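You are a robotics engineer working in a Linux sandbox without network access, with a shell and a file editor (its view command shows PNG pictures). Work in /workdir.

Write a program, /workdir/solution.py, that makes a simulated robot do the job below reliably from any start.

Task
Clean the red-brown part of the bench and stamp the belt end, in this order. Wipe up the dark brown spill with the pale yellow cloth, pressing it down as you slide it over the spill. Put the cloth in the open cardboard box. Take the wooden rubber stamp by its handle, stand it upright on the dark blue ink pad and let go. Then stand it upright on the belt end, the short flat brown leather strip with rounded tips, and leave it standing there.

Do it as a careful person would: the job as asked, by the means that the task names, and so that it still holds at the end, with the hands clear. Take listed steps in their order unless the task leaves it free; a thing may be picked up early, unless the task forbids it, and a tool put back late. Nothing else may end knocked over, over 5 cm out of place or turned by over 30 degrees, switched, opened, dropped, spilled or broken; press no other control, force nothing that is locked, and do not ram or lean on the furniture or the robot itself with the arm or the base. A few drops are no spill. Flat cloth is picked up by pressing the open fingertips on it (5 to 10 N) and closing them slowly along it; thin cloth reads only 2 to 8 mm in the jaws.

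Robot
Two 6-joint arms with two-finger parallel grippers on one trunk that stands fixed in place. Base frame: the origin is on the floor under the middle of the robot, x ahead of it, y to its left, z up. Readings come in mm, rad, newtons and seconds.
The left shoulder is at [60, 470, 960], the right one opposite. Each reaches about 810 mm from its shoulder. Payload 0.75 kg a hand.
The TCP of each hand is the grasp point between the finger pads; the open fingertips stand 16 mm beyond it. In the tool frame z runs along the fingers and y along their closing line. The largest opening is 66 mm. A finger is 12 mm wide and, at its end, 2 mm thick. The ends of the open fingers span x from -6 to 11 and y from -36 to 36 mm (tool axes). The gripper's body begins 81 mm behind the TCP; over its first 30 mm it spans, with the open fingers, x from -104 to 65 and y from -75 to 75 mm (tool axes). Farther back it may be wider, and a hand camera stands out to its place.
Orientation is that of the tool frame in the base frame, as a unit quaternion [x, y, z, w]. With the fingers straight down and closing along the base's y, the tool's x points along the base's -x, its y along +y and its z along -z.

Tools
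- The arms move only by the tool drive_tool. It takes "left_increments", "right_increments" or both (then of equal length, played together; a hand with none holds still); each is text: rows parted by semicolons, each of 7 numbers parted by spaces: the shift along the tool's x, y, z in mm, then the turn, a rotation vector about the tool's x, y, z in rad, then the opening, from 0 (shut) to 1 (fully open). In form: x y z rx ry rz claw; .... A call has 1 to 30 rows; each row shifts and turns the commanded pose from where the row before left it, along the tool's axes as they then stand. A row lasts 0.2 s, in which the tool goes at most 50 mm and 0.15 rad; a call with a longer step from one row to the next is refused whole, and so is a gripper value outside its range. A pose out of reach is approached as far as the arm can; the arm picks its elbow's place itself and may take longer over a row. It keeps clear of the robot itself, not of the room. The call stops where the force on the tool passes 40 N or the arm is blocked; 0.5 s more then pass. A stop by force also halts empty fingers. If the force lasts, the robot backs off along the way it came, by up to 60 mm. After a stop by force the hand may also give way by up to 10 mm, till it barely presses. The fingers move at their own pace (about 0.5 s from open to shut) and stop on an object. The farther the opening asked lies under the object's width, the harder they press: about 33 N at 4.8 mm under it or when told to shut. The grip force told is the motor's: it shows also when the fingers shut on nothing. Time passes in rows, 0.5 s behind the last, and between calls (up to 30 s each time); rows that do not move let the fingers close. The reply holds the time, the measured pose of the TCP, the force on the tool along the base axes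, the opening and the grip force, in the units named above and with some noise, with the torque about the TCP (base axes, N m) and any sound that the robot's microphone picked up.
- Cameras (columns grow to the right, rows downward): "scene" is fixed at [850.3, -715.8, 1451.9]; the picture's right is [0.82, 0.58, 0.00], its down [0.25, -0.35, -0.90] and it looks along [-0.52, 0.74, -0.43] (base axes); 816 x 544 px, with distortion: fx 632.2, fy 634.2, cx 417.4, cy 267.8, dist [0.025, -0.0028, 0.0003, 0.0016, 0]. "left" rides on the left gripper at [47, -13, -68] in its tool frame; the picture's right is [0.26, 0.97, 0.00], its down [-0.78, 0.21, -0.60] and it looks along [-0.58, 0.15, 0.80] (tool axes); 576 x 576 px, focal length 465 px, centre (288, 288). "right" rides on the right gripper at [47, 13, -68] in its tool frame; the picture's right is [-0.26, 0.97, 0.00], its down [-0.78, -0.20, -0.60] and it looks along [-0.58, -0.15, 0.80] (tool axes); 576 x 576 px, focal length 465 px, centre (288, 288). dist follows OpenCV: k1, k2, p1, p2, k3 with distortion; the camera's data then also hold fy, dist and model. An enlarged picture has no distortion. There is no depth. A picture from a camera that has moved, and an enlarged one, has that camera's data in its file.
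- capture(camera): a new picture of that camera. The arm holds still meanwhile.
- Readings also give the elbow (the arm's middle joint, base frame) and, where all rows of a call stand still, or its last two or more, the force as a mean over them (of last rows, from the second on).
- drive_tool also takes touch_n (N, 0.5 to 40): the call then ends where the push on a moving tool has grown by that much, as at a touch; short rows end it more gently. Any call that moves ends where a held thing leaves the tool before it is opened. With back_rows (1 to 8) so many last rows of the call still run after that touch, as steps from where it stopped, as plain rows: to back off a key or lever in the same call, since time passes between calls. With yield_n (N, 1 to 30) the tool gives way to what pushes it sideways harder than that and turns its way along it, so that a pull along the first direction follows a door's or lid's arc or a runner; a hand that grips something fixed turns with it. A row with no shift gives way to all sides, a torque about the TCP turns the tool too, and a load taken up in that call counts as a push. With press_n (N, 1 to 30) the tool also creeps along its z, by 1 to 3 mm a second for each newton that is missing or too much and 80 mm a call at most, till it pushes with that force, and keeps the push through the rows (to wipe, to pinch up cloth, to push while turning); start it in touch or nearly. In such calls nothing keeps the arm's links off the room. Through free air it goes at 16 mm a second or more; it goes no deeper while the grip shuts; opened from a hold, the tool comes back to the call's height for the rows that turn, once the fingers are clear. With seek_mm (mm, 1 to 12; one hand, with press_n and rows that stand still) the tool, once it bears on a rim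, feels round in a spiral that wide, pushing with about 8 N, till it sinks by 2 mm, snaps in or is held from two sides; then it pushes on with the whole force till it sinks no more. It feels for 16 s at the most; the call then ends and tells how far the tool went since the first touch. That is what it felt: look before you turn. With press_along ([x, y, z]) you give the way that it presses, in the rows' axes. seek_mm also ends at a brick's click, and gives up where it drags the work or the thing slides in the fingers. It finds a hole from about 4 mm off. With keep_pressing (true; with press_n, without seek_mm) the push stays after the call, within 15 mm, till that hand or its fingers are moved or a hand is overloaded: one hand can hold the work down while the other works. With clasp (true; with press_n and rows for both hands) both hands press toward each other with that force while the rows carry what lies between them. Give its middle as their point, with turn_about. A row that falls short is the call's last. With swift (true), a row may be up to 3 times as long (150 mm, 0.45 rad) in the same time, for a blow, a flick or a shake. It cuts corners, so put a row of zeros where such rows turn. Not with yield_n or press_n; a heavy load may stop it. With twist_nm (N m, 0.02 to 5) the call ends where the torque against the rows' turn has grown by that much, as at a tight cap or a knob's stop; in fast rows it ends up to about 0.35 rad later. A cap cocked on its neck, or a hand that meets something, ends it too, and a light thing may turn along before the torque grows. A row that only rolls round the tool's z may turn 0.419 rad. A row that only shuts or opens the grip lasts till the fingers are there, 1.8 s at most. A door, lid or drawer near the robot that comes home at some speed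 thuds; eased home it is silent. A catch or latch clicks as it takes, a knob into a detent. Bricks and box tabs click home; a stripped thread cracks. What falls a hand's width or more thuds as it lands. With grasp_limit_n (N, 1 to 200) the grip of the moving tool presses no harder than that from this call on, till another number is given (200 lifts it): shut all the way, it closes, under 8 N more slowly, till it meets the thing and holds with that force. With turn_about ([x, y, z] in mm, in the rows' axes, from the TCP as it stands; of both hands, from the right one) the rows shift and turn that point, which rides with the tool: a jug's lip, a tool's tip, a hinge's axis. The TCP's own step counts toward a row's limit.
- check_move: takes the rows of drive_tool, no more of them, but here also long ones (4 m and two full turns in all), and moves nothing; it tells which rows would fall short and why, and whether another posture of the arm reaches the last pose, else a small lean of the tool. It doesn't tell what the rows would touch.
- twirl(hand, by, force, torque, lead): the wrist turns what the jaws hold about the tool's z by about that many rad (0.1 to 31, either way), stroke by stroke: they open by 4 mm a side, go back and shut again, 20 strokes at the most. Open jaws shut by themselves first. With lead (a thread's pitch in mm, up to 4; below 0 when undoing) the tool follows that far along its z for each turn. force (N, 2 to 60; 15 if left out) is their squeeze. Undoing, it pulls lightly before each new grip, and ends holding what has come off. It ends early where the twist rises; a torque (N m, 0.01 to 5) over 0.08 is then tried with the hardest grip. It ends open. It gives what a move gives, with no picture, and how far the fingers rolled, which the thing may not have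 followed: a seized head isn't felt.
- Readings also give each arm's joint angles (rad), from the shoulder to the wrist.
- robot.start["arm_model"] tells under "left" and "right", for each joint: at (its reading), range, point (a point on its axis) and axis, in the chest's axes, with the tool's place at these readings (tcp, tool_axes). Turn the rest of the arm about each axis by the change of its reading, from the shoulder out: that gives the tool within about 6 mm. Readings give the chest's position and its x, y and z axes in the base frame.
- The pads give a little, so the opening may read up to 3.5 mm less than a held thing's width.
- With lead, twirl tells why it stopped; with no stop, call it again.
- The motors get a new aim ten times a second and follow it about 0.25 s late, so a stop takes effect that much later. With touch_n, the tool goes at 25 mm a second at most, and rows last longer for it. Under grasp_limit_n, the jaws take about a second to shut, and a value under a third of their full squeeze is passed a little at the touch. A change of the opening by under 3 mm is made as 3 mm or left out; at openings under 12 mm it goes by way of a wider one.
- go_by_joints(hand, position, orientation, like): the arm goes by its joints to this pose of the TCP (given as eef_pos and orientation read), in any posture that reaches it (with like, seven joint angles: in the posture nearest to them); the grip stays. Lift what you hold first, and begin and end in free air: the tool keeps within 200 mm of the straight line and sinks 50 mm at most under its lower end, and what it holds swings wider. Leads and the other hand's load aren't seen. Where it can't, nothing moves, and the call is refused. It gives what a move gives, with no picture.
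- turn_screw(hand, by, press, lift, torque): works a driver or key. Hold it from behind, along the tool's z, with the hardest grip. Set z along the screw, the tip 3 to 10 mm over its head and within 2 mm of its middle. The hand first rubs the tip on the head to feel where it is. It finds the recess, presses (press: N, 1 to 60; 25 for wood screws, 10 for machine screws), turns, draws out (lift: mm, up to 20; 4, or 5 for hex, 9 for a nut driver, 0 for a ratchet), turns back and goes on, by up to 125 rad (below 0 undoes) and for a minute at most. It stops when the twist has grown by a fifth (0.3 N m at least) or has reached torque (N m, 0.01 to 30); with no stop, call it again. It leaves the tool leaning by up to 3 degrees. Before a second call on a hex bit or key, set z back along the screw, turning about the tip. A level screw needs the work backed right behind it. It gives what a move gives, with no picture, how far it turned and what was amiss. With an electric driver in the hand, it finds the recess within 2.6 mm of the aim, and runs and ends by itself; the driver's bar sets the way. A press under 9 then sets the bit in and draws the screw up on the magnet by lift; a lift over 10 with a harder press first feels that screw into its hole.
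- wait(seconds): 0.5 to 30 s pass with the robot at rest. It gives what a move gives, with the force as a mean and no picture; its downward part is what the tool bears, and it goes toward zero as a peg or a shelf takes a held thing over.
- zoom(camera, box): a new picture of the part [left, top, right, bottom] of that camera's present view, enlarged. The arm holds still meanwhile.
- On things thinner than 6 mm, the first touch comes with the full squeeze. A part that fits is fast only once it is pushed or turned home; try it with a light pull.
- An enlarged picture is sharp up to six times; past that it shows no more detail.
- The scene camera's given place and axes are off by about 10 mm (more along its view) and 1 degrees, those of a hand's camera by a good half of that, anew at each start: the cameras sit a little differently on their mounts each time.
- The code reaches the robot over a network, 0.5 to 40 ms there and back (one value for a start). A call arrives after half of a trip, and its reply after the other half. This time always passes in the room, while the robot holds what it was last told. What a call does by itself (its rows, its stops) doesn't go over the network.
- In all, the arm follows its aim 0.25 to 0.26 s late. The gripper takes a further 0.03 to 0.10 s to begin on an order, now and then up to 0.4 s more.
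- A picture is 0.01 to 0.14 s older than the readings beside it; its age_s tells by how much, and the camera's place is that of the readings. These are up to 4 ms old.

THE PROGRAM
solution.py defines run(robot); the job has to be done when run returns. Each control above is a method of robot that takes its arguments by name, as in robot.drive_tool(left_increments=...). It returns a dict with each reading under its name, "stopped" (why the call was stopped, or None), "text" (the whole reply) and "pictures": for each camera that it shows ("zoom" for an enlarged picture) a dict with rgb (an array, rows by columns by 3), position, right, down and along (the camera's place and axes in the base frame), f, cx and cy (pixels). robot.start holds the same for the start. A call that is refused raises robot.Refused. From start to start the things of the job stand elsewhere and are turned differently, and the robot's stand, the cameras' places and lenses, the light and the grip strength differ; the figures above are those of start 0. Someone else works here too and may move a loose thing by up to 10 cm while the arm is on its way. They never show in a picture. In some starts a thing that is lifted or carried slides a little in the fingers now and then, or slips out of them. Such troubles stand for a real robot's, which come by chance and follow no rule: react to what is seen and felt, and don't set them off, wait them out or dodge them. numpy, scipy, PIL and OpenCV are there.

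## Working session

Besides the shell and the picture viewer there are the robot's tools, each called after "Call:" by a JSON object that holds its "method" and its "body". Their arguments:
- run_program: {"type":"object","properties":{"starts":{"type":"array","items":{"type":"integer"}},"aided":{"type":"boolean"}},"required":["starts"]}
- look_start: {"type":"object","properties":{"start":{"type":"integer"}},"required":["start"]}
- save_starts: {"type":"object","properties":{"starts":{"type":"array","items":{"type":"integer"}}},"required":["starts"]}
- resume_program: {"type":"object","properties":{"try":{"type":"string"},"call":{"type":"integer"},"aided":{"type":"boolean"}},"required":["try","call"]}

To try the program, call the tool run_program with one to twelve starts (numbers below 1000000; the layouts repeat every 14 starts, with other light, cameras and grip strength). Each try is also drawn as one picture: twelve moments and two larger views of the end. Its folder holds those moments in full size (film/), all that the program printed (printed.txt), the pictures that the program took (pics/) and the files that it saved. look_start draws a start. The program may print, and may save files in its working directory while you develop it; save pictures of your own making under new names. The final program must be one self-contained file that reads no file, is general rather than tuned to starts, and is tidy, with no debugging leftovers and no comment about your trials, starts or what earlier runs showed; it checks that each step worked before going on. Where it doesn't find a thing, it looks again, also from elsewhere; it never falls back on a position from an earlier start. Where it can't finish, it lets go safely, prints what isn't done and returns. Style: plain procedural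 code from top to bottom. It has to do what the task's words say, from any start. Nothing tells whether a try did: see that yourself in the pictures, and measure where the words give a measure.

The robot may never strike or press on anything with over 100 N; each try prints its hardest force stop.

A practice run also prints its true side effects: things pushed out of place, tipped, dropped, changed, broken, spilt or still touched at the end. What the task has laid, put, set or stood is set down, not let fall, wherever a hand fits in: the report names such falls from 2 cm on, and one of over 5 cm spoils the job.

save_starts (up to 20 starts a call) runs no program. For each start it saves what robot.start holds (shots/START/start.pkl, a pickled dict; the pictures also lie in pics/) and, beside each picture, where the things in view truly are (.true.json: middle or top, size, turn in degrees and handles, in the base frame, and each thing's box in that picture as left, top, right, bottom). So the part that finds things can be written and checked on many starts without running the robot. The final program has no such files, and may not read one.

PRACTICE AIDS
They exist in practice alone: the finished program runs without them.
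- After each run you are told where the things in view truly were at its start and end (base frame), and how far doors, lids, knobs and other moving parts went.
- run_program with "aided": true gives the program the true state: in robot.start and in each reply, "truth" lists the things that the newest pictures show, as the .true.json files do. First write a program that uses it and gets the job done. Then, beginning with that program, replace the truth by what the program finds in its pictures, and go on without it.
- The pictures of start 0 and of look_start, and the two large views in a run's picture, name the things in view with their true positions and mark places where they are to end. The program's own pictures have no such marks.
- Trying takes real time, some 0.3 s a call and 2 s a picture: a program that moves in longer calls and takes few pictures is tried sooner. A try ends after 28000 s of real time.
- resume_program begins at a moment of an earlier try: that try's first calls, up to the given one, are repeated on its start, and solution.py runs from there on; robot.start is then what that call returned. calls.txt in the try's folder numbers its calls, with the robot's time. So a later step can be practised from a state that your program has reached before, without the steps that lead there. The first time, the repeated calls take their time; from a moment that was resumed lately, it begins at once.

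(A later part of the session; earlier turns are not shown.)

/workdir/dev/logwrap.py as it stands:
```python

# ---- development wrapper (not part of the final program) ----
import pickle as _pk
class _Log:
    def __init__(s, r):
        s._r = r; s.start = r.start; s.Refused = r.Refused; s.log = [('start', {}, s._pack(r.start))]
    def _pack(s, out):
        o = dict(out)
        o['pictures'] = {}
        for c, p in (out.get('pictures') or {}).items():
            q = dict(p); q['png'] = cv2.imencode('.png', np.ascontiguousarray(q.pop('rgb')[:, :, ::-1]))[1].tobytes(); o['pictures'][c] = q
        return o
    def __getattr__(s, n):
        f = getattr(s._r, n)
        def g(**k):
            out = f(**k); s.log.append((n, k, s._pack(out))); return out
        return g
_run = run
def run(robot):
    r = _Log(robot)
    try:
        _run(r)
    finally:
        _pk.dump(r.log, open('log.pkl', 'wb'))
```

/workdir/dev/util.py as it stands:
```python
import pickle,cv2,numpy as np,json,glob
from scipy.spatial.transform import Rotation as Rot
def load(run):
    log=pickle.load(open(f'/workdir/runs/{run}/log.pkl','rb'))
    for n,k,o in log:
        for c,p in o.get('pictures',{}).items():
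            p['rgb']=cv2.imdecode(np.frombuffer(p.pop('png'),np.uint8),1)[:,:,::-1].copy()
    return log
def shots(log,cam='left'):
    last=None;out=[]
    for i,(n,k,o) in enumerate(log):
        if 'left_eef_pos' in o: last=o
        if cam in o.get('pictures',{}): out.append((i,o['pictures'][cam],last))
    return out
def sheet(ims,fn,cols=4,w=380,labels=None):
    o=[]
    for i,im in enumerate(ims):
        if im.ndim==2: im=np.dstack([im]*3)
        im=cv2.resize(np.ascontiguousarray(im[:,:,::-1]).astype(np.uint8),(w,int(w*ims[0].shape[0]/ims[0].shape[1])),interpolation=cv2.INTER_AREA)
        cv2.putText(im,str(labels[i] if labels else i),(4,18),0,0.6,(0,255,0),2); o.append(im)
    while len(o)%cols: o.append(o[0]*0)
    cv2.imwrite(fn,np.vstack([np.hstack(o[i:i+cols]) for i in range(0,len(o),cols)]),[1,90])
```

View /workdir/dev/a.png

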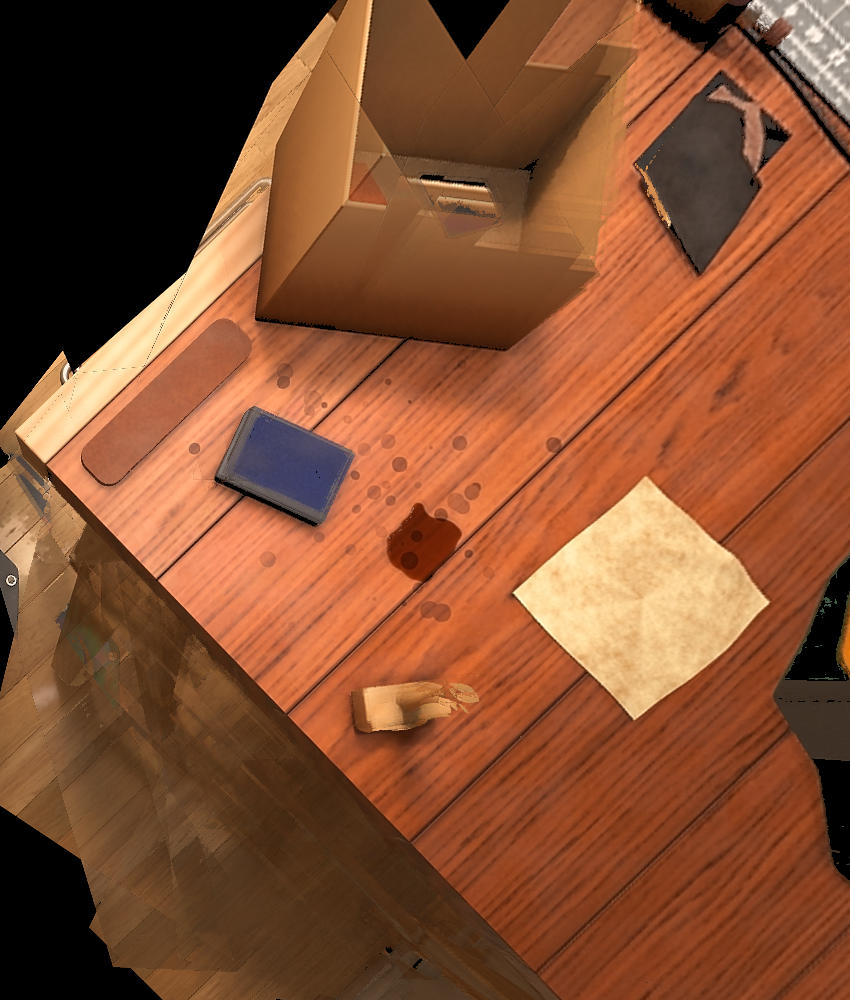

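```bash
cd /workdir
cat > dev/base.py <<'EOF'
import numpy as np, cv2, time
from scipy.spatial.transform import Rotation as Rot
SH=np.array([60,470,960.])
class S: pass
def pose(r=None):
    r=r or S.r
    return np.array(r['left_eef_pos']), Rot.from_quat(r['left_orientation']).as_matrix()
def orient(p,tilt=0,roll=0):
    az=np.arctan2(p[1]-SH[1],p[0]-SH[0])
    return (Rot.from_euler('z',az)*Rot.from_euler('y',np.pi-np.radians(tilt))*Rot.from_euler('z',np.radians(roll))).as_matrix()
def need(p,lim=590):
    for t in np.arange(0,80,0.5):
        if np.linalg.norm(p-200*orient(p,t)[:,2]-SH)<lim: return t
def rows(p0,R0,p1,R1,claw,step=30,turn=0.12):
    rv=Rot.from_matrix(R0.T@R1).as_rotvec()
    n=int(max(1,np.ceil(np.linalg.norm(p1-p0)/step),np.ceil(np.linalg.norm(rv)/turn)))
    out=[];R=R0
    for i in range(n):
        out.append([*(R.T@(p1-p0)/n),*(rv/n),claw]); R=R@Rot.from_rotvec(rv/n).as_matrix()
    return out
def txt(rs): return '; '.join(' '.join('%.5f'%v for v in r) for r in rs)
def drive(rs,tag='',**k):
    S.r=r=S.robot.drive_tool(left_increments=txt(rs),**k); S.claw=rs[-1][6]
    print('%-8s t%.1f'%(tag,r['time']),r['left_eef_pos'],'F',r['left_wrist_force'],'w',r['left_width'],r['left_finger_force'],r['stopped'] or '',[l for l in r['text'].split('\n') if not l.startswith(('left_','right_','chest','time','left joints','truth'))] or '')
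    return r
def goto(t,R,tol=3,step=30,n=4,tag='go',**k):
    for i in range(n):
        p,Q=pose()
        if i and np.linalg.norm(t-p)<tol: break
        drive(rows(p,Q,t,R,S.claw,step),tag,**k)
def spy(p,half=130):
    c=S.robot.start['pictures']['scene']; d=np.array(p)-c['position']; z=d@c['along']
    u=c['cx']+c['f']*(d@c['right'])/z; v=c['cy']+c['f']*(d@c['down'])/z; h=half*c['f']/z
    u=np.clip(u,1.5*h,816-1.5*h); v=np.clip(v,h,544-h)
    return S.robot.zoom(camera='scene',box=[int(u-1.5*h),int(v-h),int(u+1.5*h),int(v+h)])
def truth(r,name):
    T=r['truth']; T=T['things'] if isinstance(T,dict) else T
    return [t for t in T if t['name']==name][0]
def V(*a): return np.array(a,float)
EOF
cat > dev/exp2.py <<'EOF'
def run(robot):
    S.robot=robot; S.r=robot.start; S.claw=1
    c=np.array(truth(robot.start,'polishing cloth')['centre']); box=np.array(truth(robot.start,'offcut box')['centre'])
    spill=c+V(-168,-39,0)
    u=(c-SH)*[1,1,0]; r=np.linalg.norm(u); u/=r
    g=c-u*max(0,r-695)
    tilt=need(g+V(0,0,30)); R=orient(g,tilt); print('tilt',tilt)
    tcp=g-16*R[:,2]
    hi=tcp-u*60+V(0,0,130)
    goto(hi,R,tol=8)
    goto(tcp+V(0,0,40),R,tol=4); goto(tcp+V(0,0,20),R,tol=4,step=8)
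    robot.capture(camera='left')
    p,Q=pose()
    drive(rows(p,Q,p-V(0,0,40),Q,1,2),'touch',touch_n=5)
    dn=list(pose()[1].T@V(0,0,-1))
    drive([[0]*6+[1]]*5,'press',press_n=7,press_along=dn)
    spy(g); robot.capture(camera='left')
    drive([[0]*6+[x] for x in np.linspace(0.95,0,15)]+[[0]*6+[0]]*3,'pinch',press_n=7,press_along=dn)
    spy(g); robot.capture(camera='left')
    p,Q=pose(); goto(p-u*30+V(0,0,60),Q,n=1,step=10); spy(pose()[0])
    goto(p-u*60+V(0,0,140),Q,n=1,step=10); spy(pose()[0]-V(0,0,50)); robot.capture(camera='left')
    u=(spill-SH)*[1,1,0]; u/=np.linalg.norm(u); w=V(-u[1],u[0],0)
    tilt=need(spill+u*45+V(0,0,25)); R=orient(spill,tilt); print('tilt',tilt)
    a=spill+u*35-16*R[:,2]
    goto(a+V(0,0,120)+u*0,orient(spill,tilt+10),tol=8); spy(pose()[0]-V(0,0,50))
    goto(a+V(0,0,25),R,tol=4,step=10); spy(spill)
    p,Q=pose()
    drive(rows(p,Q,p-V(0,0,45),Q,0,2),'touch',touch_n=5)
    dn=list(pose()[1].T@V(0,0,-1))
    drive([[0]*6+[0]]*5,'press',press_n=8,press_along=dn); spy(spill)
    p,Q=pose()
    drive(rows(p,Q,p-u*75,Q,0,6),'wipe',press_n=8,press_along=dn); spy(spill)
    p,Q=pose(); goto(p+V(0,0,150),Q,n=1,step=15); spy(spill); robot.capture(camera='left')
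    u=(box-SH)*[1,1,0]; r=np.linalg.norm(u); u/=r
    b=box-u*10; b[2]=960
    tilt=need(b); R=orient(b,tilt); print('tilt',tilt)
    b=b-16*R[:,2]
    goto(b+V(0,0,120),orient(b,need(b+V(0,0,120))),tol=8); spy(b); robot.capture(camera='left')
    goto(b,R,tol=4,step=10); spy(b-V(0,0,30)); robot.capture(camera='left')
    drive([[0]*6+[x] for x in np.linspace(0.1,0.8,6)],'open'); spy(b-V(0,0,30))
    goto(b+V(0,0,100)-u*120,R,n=1); spy(b-V(0,0,30))
    t=V(390,230,1170); goto(t,orient(t),n=1); robot.capture(camera='left'); spy(spill,60)
    spy(truth(robot.start,'rubber stamp')['centre'],60)
EOF
cat dev/base.py dev/exp2.py dev/logwrap.py > solution.py
```

```text
(no output)
```

Call:
{"method": "run_program", "body": {"starts": [14], "aided": true}}

```text
start 14: the program ran to its end; ended at 51 s after 46 calls; force stops 0; side effects: none; picture: runs/004_start14/film.png
truly, at the start (base frame, mm): polishing cloth middle [736.0, 224.0, 886.0], its own corners [[636.0, 221.0, 886.0], [737.0, 128.0, 886.0], [833.0, 226.0, 888.0], [732.0, 319.0, 886.0]], 100% lying open; offcut box middle [536.0, -48.0, 920.0], turned 6.0 degrees; rubber stamp middle [542.0, 310.0, 924.0], turned 172.0 degrees; ink pad middle [452.0, 128.0, 892.0], turned 24.0 degrees; belt end blank middle [361.0, 78.0, 887.0], turned -45.0 degrees; small leather offcut middle [489.0, -21.0, 890.0], turned 23.0 degrees
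truly, at the end (base frame, mm): polishing cloth middle [537.0, -40.0, 905.0], its own corners [[486.0, 13.0, 890.0], [544.0, -71.0, 890.0], [564.0, -19.0, 899.0], [529.0, -19.0, 891.0]], 35% lying open; offcut box middle [535.0, -46.0, 920.0], turned 6.0 degrees; rubber stamp middle [542.0, 310.0, 924.0], turned 172.0 degrees; ink pad middle [452.0, 128.0, 892.0], turned 24.0 degrees; belt end blank middle [361.0, 78.0, 887.0], turned -45.0 degrees; small leather offcut middle [578.0, -11.0, 890.0], turned 2.0 degrees
truly, parts that move: sanding drum turns from 0 (shut) to 360 (open) degrees: 0 at the start, 0 to 0 on the way, 0 at the end; rotary tool switch slides from 0 (shut) to 7 (open) mm: 0 at the start, 0 to 0 on the way, 0 at the end
tilt 36.0
go       t3.2 [643.7, 256.4, 1029.9] F [-20.2, 7.0, -4.2] w 66.1 0.1  
go       t4.6 [710.0, 233.4, 939.3] F [-29.5, 9.5, -4.0] w 66.1 0.0  
go       t5.3 [703.6, 236.8, 909.4] F [34.2, -12.1, -0.4] w 66.1 0.1  
go       t6.0 [704.6, 237.0, 938.5] F [25.4, -8.3, 0.5] w 66.1 0.2  
go       t7.1 [704.0, 235.8, 919.9] F [32.1, -11.2, 0.5] w 66.1 0.1  
touch    t9.4 [704.5, 235.9, 910.0] F [0.5, 0.3, 1.1] w 66.1 0.1 stopped in row 9 (left hand): the force on the tool changed by as much as was asked; the commanded pose now lies on the row's line, as far along as the tool got ["stopped in row 9 (left hand): the force on the tool changed by as much as was asked; the commanded pose now lies on the row's line, as far along as the tool got"]
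press    t10.9 [708.4, 233.9, 908.3] F [21.3, -7.6, 9.7] w 65.9 0.1  
pinch    t20.1 [709.8, 229.4, 908.1] F [6.6, -2.9, 10.6] w 2.7 6.6  
go       t22.0 [679.4, 240.7, 926.8] F [24.8, -8.9, -2.2] w 2.3 5.2  
go       t25.2 [652.2, 250.7, 1043.2] F [2.2, -0.4, -8.4] w 2.3 4.7  
tilt 16.5
go       t26.5 [593.1, 173.8, 1049.1] F [-21.9, 12.1, -9.5] w 2.3 5.3  
go       t27.2 [594.8, 168.7, 1022.5] F [-23.0, 12.6, -8.4] w 2.3 5.6  
go       t29.8 [593.5, 169.8, 926.8] F [-20.8, 10.9, -3.4] w 2.3 4.6  
touch    t31.1 [593.6, 169.6, 925.1] F [-18.3, 9.8, -5.9] w 2.3 4.5 stopped in row 4 (left hand): the force on the tool changed by as much as was asked; the commanded pose now lies on the row's line, as far along as the tool got ["stopped in row 4 (left hand): the force on the tool changed by as much as was asked; the commanded pose now lies on the row's line, as far along as the tool got"]
press    t32.6 [595.4, 169.4, 918.7] F [5.8, -2.7, 5.2] w 2.3 5.1  
wipe     t35.7 [536.4, 202.1, 907.1] F [17.7, -10.4, 12.7] w 2.3 5.0  
go       t38.2 [533.7, 203.3, 1033.0] F [-7.4, 2.6, -8.0] w 2.3 4.8  
tilt 39.0
go       t40.6 [517.5, -29.1, 1105.8] F [-17.7, 19.6, -8.3] w 2.3 4.6  
go       t41.3 [522.6, -35.0, 1092.3] F [-18.5, 19.1, -6.5] w 2.3 5.1  
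go       t44.3 [524.2, -35.9, 974.0] F [-19.2, 20.9, -4.9] w 2.3 4.8  
open     t47.0 [524.5, -36.6, 973.6] F [-20.7, 21.9, -6.4] w 52.6 0.1  
go       t48.8 [444.8, 52.6, 1054.6] F [14.0, -13.1, 2.0] w 52.6 0.0  
go       t51.0 [382.3, 236.9, 1185.5] F [-16.2, 9.3, -16.2] w 52.6 0.0
```

```bash
cd /workdir/dev; python3 -c "
from util import *
L=load('004_start14')
S=shots(L,'zoom')
sheet([s[1]['rgb'] for s in S],'a.jpg',cols=4,w=420)
S=shots(L,'left')[1:]
sheet([s[1]['rgb'] for s in S],'b.jpg',cols=4,w=400)
print([o.get('truth') for n,k,o in L if 'truth' in o][3])
"
```

```text
[{'name': 'polishing cloth', 'centre': [736.0, 224.0, 886.0], 'corners': [[833.0, 226.0, 888.0], [732.0, 319.0, 886.0], [636.0, 221.0, 886.0], [737.0, 128.0, 886.0]], 'top_z': 888.0, 'own_corners': [[636.0, 221.0, 886.0], [737.0, 128.0, 886.0], [833.0, 226.0, 888.0], [732.0, 319.0, 886.0]], 'lies_open': 1.0}, {'name': 'offcut box', 'centre': [536.0, -48.0, 920.0], 'size': [200.0, 140.0, 70.0], 'yaw': 6.0, 'tilt': 0, 'foot_top_z': [885.0, 955.0]}, {'name': 'rubber stamp', 'centre': [542.0, 310.0, 924.0], 'size': [62.0, 30.0, 78.0], 'yaw': 172.0, 'tilt': 0, 'foot_top_z': [885.0, 963.0]}, {'name': 'ink pad', 'centre': [452.0, 128.0, 892.0], 'size': [90.0, 60.0, 14.0], 'yaw': 24.0, 'tilt': 0, 'foot_top_z': [885.0, 899.0]}, {'name': 'belt end blank', 'centre': [361.0, 78.0, 887.0], 'size': [160.0, 38.0, 4.0], 'yaw': -45.0, 'tilt': 0, 'foot_top_z': [885.0, 889.0]}, {'name': 'cut leather sheet', 'centre': [1045.0, 264.0, 907.0], 'size': [305.0, 340.0, 31.0], 'yaw': -45.0, 'tilt': 0, 'foot_top_z': [890.0, 923.0]}, {'name': 'cut leather sheet', 'centre': [1109.0, 383.0, 906.0], 'size': [356.0, 628.0, 38.0], 'yaw': -45.0, 'tilt': 0, 'foot_top_z': [886.0, 927.0]}, {'name': 'small leather offcut', 'centre':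 [489.0, -21.0, 890.0], 'size': [70.0, 48.0, 2.0], 'yaw': 23.0, 'tilt': 0, 'foot_top_z': [889.0, 891.0]}, {'name': 'grained leather scrap', 'centre': [778.0, -105.0, 889.0], 'size': [110.0, 105.0, 6.0], 'yaw': -45.0, 'tilt': 0, 'foot_top_z': [886.0, 892.0]}, {'name': 'rotary tool cord', 'centre': [970.0, 0.0, 875.0], 'corners': [[1429.0, 510.0, 947.0], [1429.0, 510.0, 947.0], [632.0, -333.0, 813.0], [666.0, -352.0, 829.0]], 'top_z': 948.0}, {'name': 'leather scrap', 'centre': [784.0, -127.0, 886.0], 'size': [108.0, 83.0, 2.0], 'yaw': -45.0, 'tilt': 0, 'foot_top_z': [885.0, 887.0]}, {'name': 'small leather offcut', 'centre': [495.0, -83.0, 890.0], 'size': [70.0, 48.0, 2.0], 'yaw': 4.0, 'tilt': 0, 'foot_top_z': [889.0, 891.0]}, {'name': 'grained leather scrap', 'centre': [798.0, -137.0, 887.0], 'size': [72.0, 71.0, 1.0], 'yaw': -45.0, 'tilt': 0, 'foot_top_z': [887.0, 888.0]}, {'name': 'cut leather sheet', 'centre': [1095.0, 446.0, 901.0], 'size': [505.0, 724.0, 33.0], 'yaw': -45.0, 'tilt': 0, 'foot_top_z': [883.0, 920.0]}, {'name': 'cut leather sheet', 'centre': [1109.0, 437.0, 905.0], 'size': [441.0, 682.0, 36.0], 'yaw': -45.0, 'tilt': 0, 'foot_top_z': [885.0, 924.0]}]
```

View /workdir/dev/a.jpg

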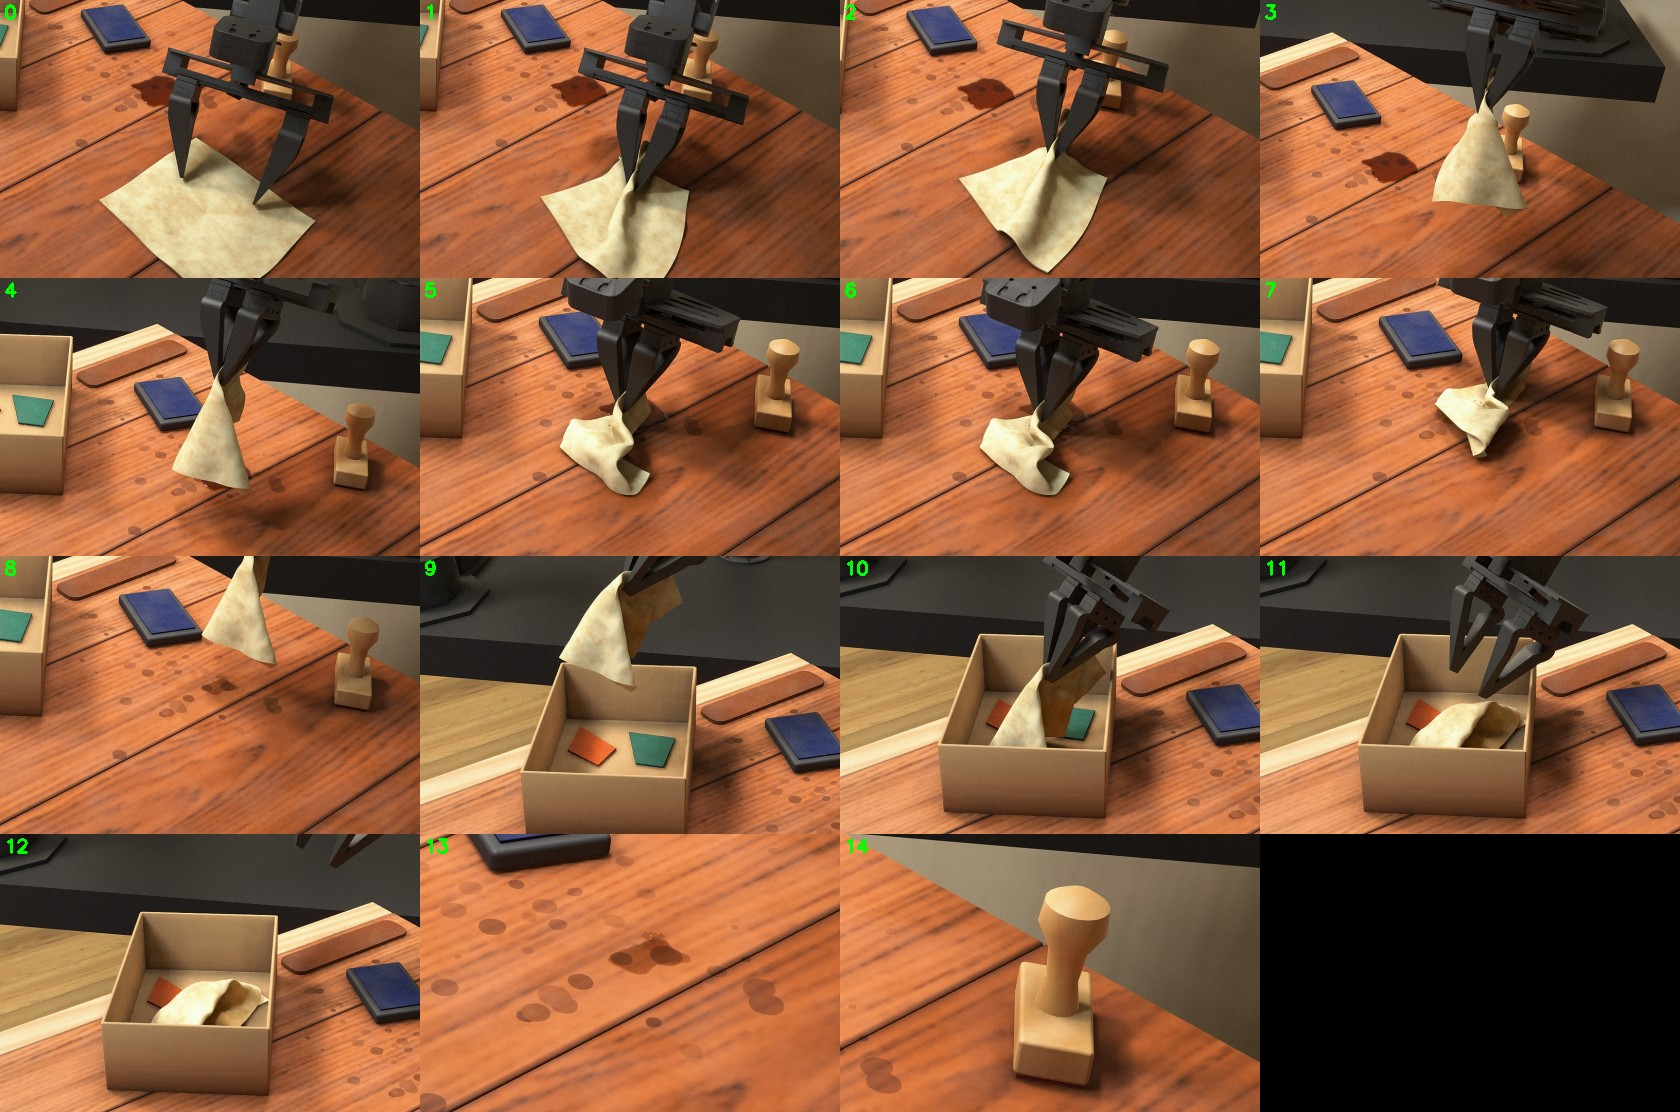

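View /workdir/dev/b.jpg

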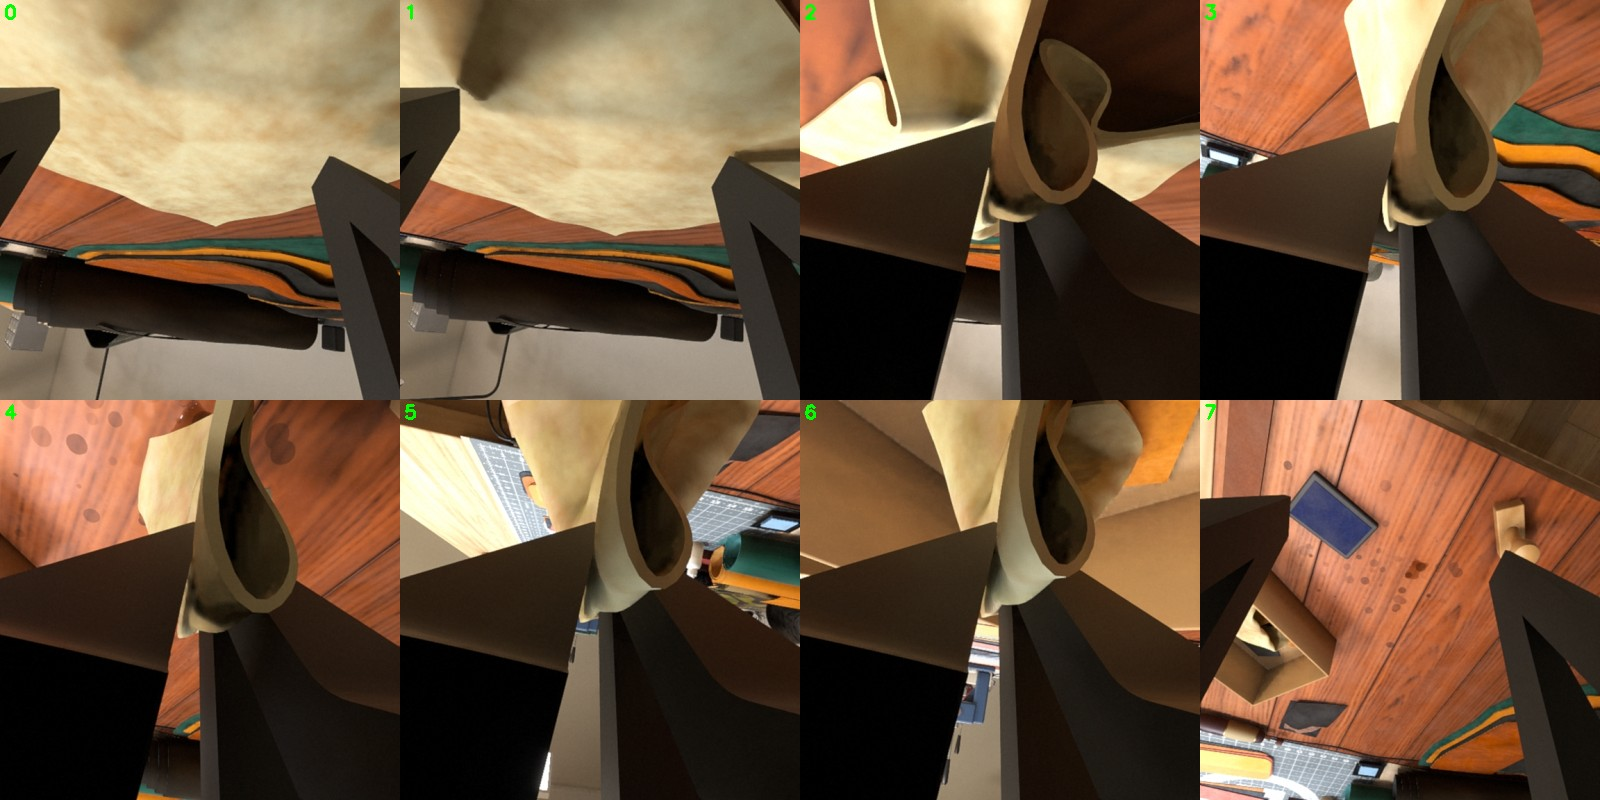

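```bash
cd /workdir; cat > dev/exp3.py <<'EOF'
def run(robot):
    S.robot=robot; S.r=robot.start; S.claw=1
    st=truth(robot.start,'rubber stamp'); pad=truth(robot.start,'ink pad'); belt=truth(robot.start,'belt end blank')
    c=robot.start['pictures']['scene']
    t=V(420,230,1100)
    def yawR(a): return (Rot.from_euler('z',a)*Rot.from_euler('y',np.pi)).as_matrix()
    d=t-c['position']; a=np.arctan2(d[1],d[0])
    for k in (0,1,2):
        b=(a+k*np.pi/2+np.pi/2+0.5)%np.pi-np.pi/2-0.5 if k<2 else -0.5
        goto(t,yawR(b),tol=5); spy(t+V(0,0,90),135)
    s=np.array(st['centre']); s[2]=963
    R=orient(s,0)
    goto(s+V(0,0,90),R,tol=4); robot.capture(camera='left')
    goto(s+V(0,0,40),R,tol=2,step=10); robot.capture(camera='left');  spy(s-V(0,0,35),55)
    goto(s+V(0,0,-12),R,tol=2,step=8); robot.capture(camera='left'); spy(s-V(0,0,20),70)
    drive([[0]*6+[0.6],[0]*6+[0.45],[0]*6+[0],[0]*6+[0]],'grip',grasp_limit_n=20); robot.capture(camera='left'); spy(s-V(0,0,20),70)
    goto(s+V(0,0,30),R,n=1,step=8); robot.capture(camera='left'); spy(s+V(0,0,10),70)
    for o,z in ((pad,899),(belt,889)):
        q=np.array(o['centre']); q[2]=z+66
        az=np.degrees(np.arctan2(q[1]-470,q[0]-60))
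        want=np.degrees(np.arctan2(s[1]-470,s[0]-60))+o['yaw']-st['yaw']
        want=(want-az+90)%180-90+az
        R=yawR(np.radians(want)); print('roll',want-az)
        goto(q+V(0,0,40),R,tol=3); robot.capture(camera='left')
        goto(q+V(0,0,12),R,tol=2,step=6); robot.capture(camera='left'); spy(q-V(0,0,30),70)
        for i in range(10):
            p,Q=pose(); drive(rows(p,Q,p-V(0,0,3),Q,0,1.5),'down')
            if i in (4,9): robot.capture(camera='left'); spy(q-V(0,0,30),70)
        drive([[0]*6+[0.5],[0]*6+[1]],'open'); robot.capture(camera='left'); spy(q-V(0,0,30),70)
        if o is pad:
            goto(q,R,tol=2,step=6); drive([[0]*6+[0.6],[0]*6+[0.45],[0]*6+[0],[0]*6+[0]],'grip')
        goto(q+V(0,0,60),R,n=1,step=8)
    robot.capture(camera='left')
EOF
cat dev/base.py dev/exp3.py dev/logwrap.py > solution.py
```

```text
(no output)
```

Call:
{"method": "run_program", "body": {"starts": [6], "aided": true}}

```text
start 6: the program ran to its end; ended at 69 s after 87 calls; force stops 0; side effects: none; picture: runs/005_start6/film.png
truly, at the start (base frame, mm): polishing cloth middle [701.0, 259.0, 886.0], its own corners [[600.0, 256.0, 886.0], [702.0, 163.0, 886.0], [798.0, 261.0, 888.0], [697.0, 354.0, 886.0]], 100% lying open; offcut box middle [512.0, -76.0, 920.0], turned -51.0 degrees; rubber stamp middle [515.0, 364.0, 924.0], turned -60.0 degrees; ink pad middle [413.0, 264.0, 892.0], turned 123.0 degrees; belt end blank middle [325.0, 113.0, 887.0], turned -45.0 degrees
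truly, at the end (base frame, mm): polishing cloth middle [701.0, 259.0, 886.0], its own corners [[600.0, 256.0, 886.0], [702.0, 163.0, 886.0], [798.0, 261.0, 888.0], [697.0, 354.0, 886.0]], 100% lying open; offcut box middle [512.0, -76.0, 920.0], turned -51.0 degrees; rubber stamp middle [329.0, 115.0, 928.0], turned -43.0 degrees; ink pad middle [413.0, 264.0, 892.0], turned 123.0 degrees; belt end blank middle [326.0, 113.0, 887.0], turned -45.0 degrees
4  
down     t29.7 [413.1, 264.8, 974.1] F [-4.5, 2.1, 2.0] w 25.1 20.2  
down     t30.6 [414.5, 263.7, 974.0] F [1.0, -0.8, 5.5] w 25.1 19.7  
down     t31.5 [415.0, 263.5, 971.3] F [2.7, -1.0, 6.4] w 25.1 20.0  
down     t32.4 [414.9, 263.9, 968.5] F [1.9, -1.7, 6.3] w 25.1 19.7  
down     t33.3 [415.1, 263.5, 965.6] F [1.7, -2.4, 9.8] w 25.1 19.7  
down     t34.3 [416.5, 263.2, 964.6] F [5.8, -3.9, 14.4] w 25.1 19.6  
down     t35.2 [416.6, 263.2, 964.5] F [8.1, -4.9, 18.7] w 25.1 19.6  
down     t36.1 [416.7, 263.1, 964.4] F [8.0, -4.6, 21.1] w 25.1 19.5  
down     t37.0 [416.9, 263.1, 964.3] F [5.8, -3.1, 23.8] w 24.8 19.6  
down     t38.5 [417.2, 263.2, 958.1] F [3.9, -1.6, 18.7] w 22.8 19.6  
open     t40.7 [417.7, 263.5, 957.9] F [-0.1, 1.1, -1.8] w 65.8 0.0  
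go       t41.7 [409.2, 267.0, 953.4] F [-12.7, 8.6, -4.0] w 65.8 0.0  
go       t42.9 [412.9, 264.2, 960.6] F [-8.6, 6.5, -5.5] w 65.8 0.0  
go       t43.6 [415.2, 262.7, 960.7] F [12.3, -7.8, 1.1] w 65.8 0.0  
go       t44.3 [414.3, 262.8, 962.5] F [14.9, -7.8, -1.3] w 65.8 0.0  
grip     t46.6 [413.3, 263.4, 963.1] F [10.9, -6.9, -0.8] w 24.4 18.9  
go       t48.7 [410.5, 265.2, 1019.6] F [1.6, -0.3, -8.4] w 24.4 19.3  
roll 55.29949803784419
go       t50.4 [325.8, 115.6, 1008.8] F [-10.9, 14.6, -7.0] w 24.4 19.1  
go       t51.1 [324.1, 112.5, 996.7] F [-8.2, 11.5, -3.8] w 24.4 18.7  
go       t52.6 [326.4, 109.3, 971.0] F [0.3, -1.9, 6.2] w 24.4 18.6  
go       t53.3 [324.9, 112.0, 965.1] F [1.0, -3.2, 4.7] w 24.4 18.7  
go       t54.0 [324.9, 112.9, 964.2] F [3.8, -5.5, 4.3] w 24.4 18.8  
go       t54.8 [324.4, 113.8, 963.9] F [-2.9, 3.5, -2.6] w 24.4 18.7  
down     t55.7 [324.5, 114.0, 963.0] F [5.3, -6.9, 3.6] w 24.4 18.8  
down     t56.6 [325.0, 113.5, 961.8] F [3.5, -5.7, 4.5] w 24.4 18.6  
down     t57.5 [324.6, 114.0, 959.5] F [3.7, -5.1, 4.8] w 24.4 18.5  
down     t58.4 [324.6, 113.6, 957.3] F [2.4, -3.7, 4.6] w 24.4 19.7  
down     t59.4 [324.8, 113.3, 955.9] F [1.2, -1.6, 6.1] w 24.4 18.9  
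down     t60.3 [325.1, 113.4, 954.3] F [2.3, -4.6, 11.3] w 24.4 18.3  
down     t61.2 [325.8, 113.3, 954.1] F [6.8, -7.3, 16.6] w 24.4 18.1  
down     t62.1 [326.1, 113.3, 953.9] F [5.3, -8.3, 19.7] w 24.4 18.4  
down     t63.0 [326.3, 113.0, 953.8] F [4.2, -6.1, 21.4] w 24.4 18.0  
down     t64.4 [326.4, 112.6, 950.6] F [2.8, -5.0, 19.4] w 23.2 17.5  
open     t66.9 [326.3, 112.9, 950.9] F [-3.3, 5.6, -2.5] w 66.0 0.1  
go       t69.2 [324.7, 115.6, 994.0] F [-6.8, 9.8, -7.4] w 66.0 0.1
```

```bash
cd /workdir/dev; head -24 ../runs/005_start6/printed.txt; python3 -c "
from util import *
L=load('005_start6')
S=shots(L,'zoom')
sheet([s[1]['rgb'] for s in S[:3]]+[S[3][1]['rgb']],'a.jpg',cols=2,w=760)
Z=S[4:12]
S=shots(L,'left')[1:]
sheet([s[1]['rgb'] for s in S]+[s[1]['rgb'][:,136:680] for s in Z[:4]],'b.jpg',cols=5,w=330)
"
```

```text
go       t1.8 [417.8, 229.6, 1101.6] F [-17.0, 9.6, -10.9] w 66.0 0.0  
go       t5.1 [422.4, 229.4, 1100.2] F [-2.2, 0.0, 0.9] w 66.0 0.1  
go       t7.7 [420.7, 230.5, 1100.1] F [4.4, -2.7, 5.7] w 66.0 0.0  
go       t9.4 [510.2, 364.0, 1051.8] F [-19.9, 4.7, -7.5] w 66.0 0.0  
go       t10.1 [517.0, 363.5, 1052.7] F [-22.0, 4.4, -10.3] w 66.0 0.0  
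go       t11.6 [517.6, 364.4, 999.0] F [13.5, -2.2, 5.0] w 66.0 0.2  
go       t12.3 [516.5, 365.6, 994.9] F [21.4, -3.7, 4.3] w 66.0 0.0  
go       t13.1 [515.2, 364.2, 1000.8] F [22.6, -4.0, 4.6] w 66.0 0.1  
go       t13.8 [513.3, 362.9, 1001.0] F [4.2, -1.2, -6.3] w 66.0 0.1  
go       t15.7 [516.9, 362.4, 968.2] F [6.5, -2.2, 5.4] w 66.0 0.1  
go       t16.8 [514.5, 363.7, 955.4] F [-0.3, -0.3, 4.9] w 66.0 0.0  
go       t17.5 [512.9, 364.8, 947.0] F [-16.2, 2.7, -3.2] w 66.0 0.0  
go       t18.2 [514.9, 364.4, 949.9] F [-19.1, 4.1, -4.2] w 66.0 0.0  
grip     t20.8 [516.0, 363.7, 950.7] F [-2.7, 0.2, 2.8] w 25.1 20.1  
go       t22.6 [514.1, 365.1, 976.0] F [-4.2, -0.2, -8.0] w 25.8 0.3  
roll 20.152411120922125
go       t24.1 [418.3, 263.4, 1008.6] F [17.0, -9.1, 2.5] w 25.1 19.9  
go       t24.9 [412.7, 264.8, 1006.1] F [16.6, -8.9, 3.0] w 25.1 20.1  
go       t26.4 [411.5, 263.5, 986.4] F [5.9, -3.1, 4.6] w 25.1 19.9  
go       t27.3 [411.8, 262.2, 981.8] F [1.3, -2.3, 5.8] w 25.1 19.9  
go       t28.0 [411.4, 264.2, 973.7] F [-12.1, 6.5, -3.7] w 25.1 20.4  
go       t28.7 [412.7, 264.9, 974.1] F [-12.5, 6.7, -5.5] w 25.1 19.4  
down     t29.7 [413.1, 264.8, 974.1] F [-4.5, 2.1, 2.0] w 25.1 20.2  
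down     t30.6 [414.5, 263.7, 974.0] F [1.0, -0.8, 5.5] w 25.1 19.7  
```

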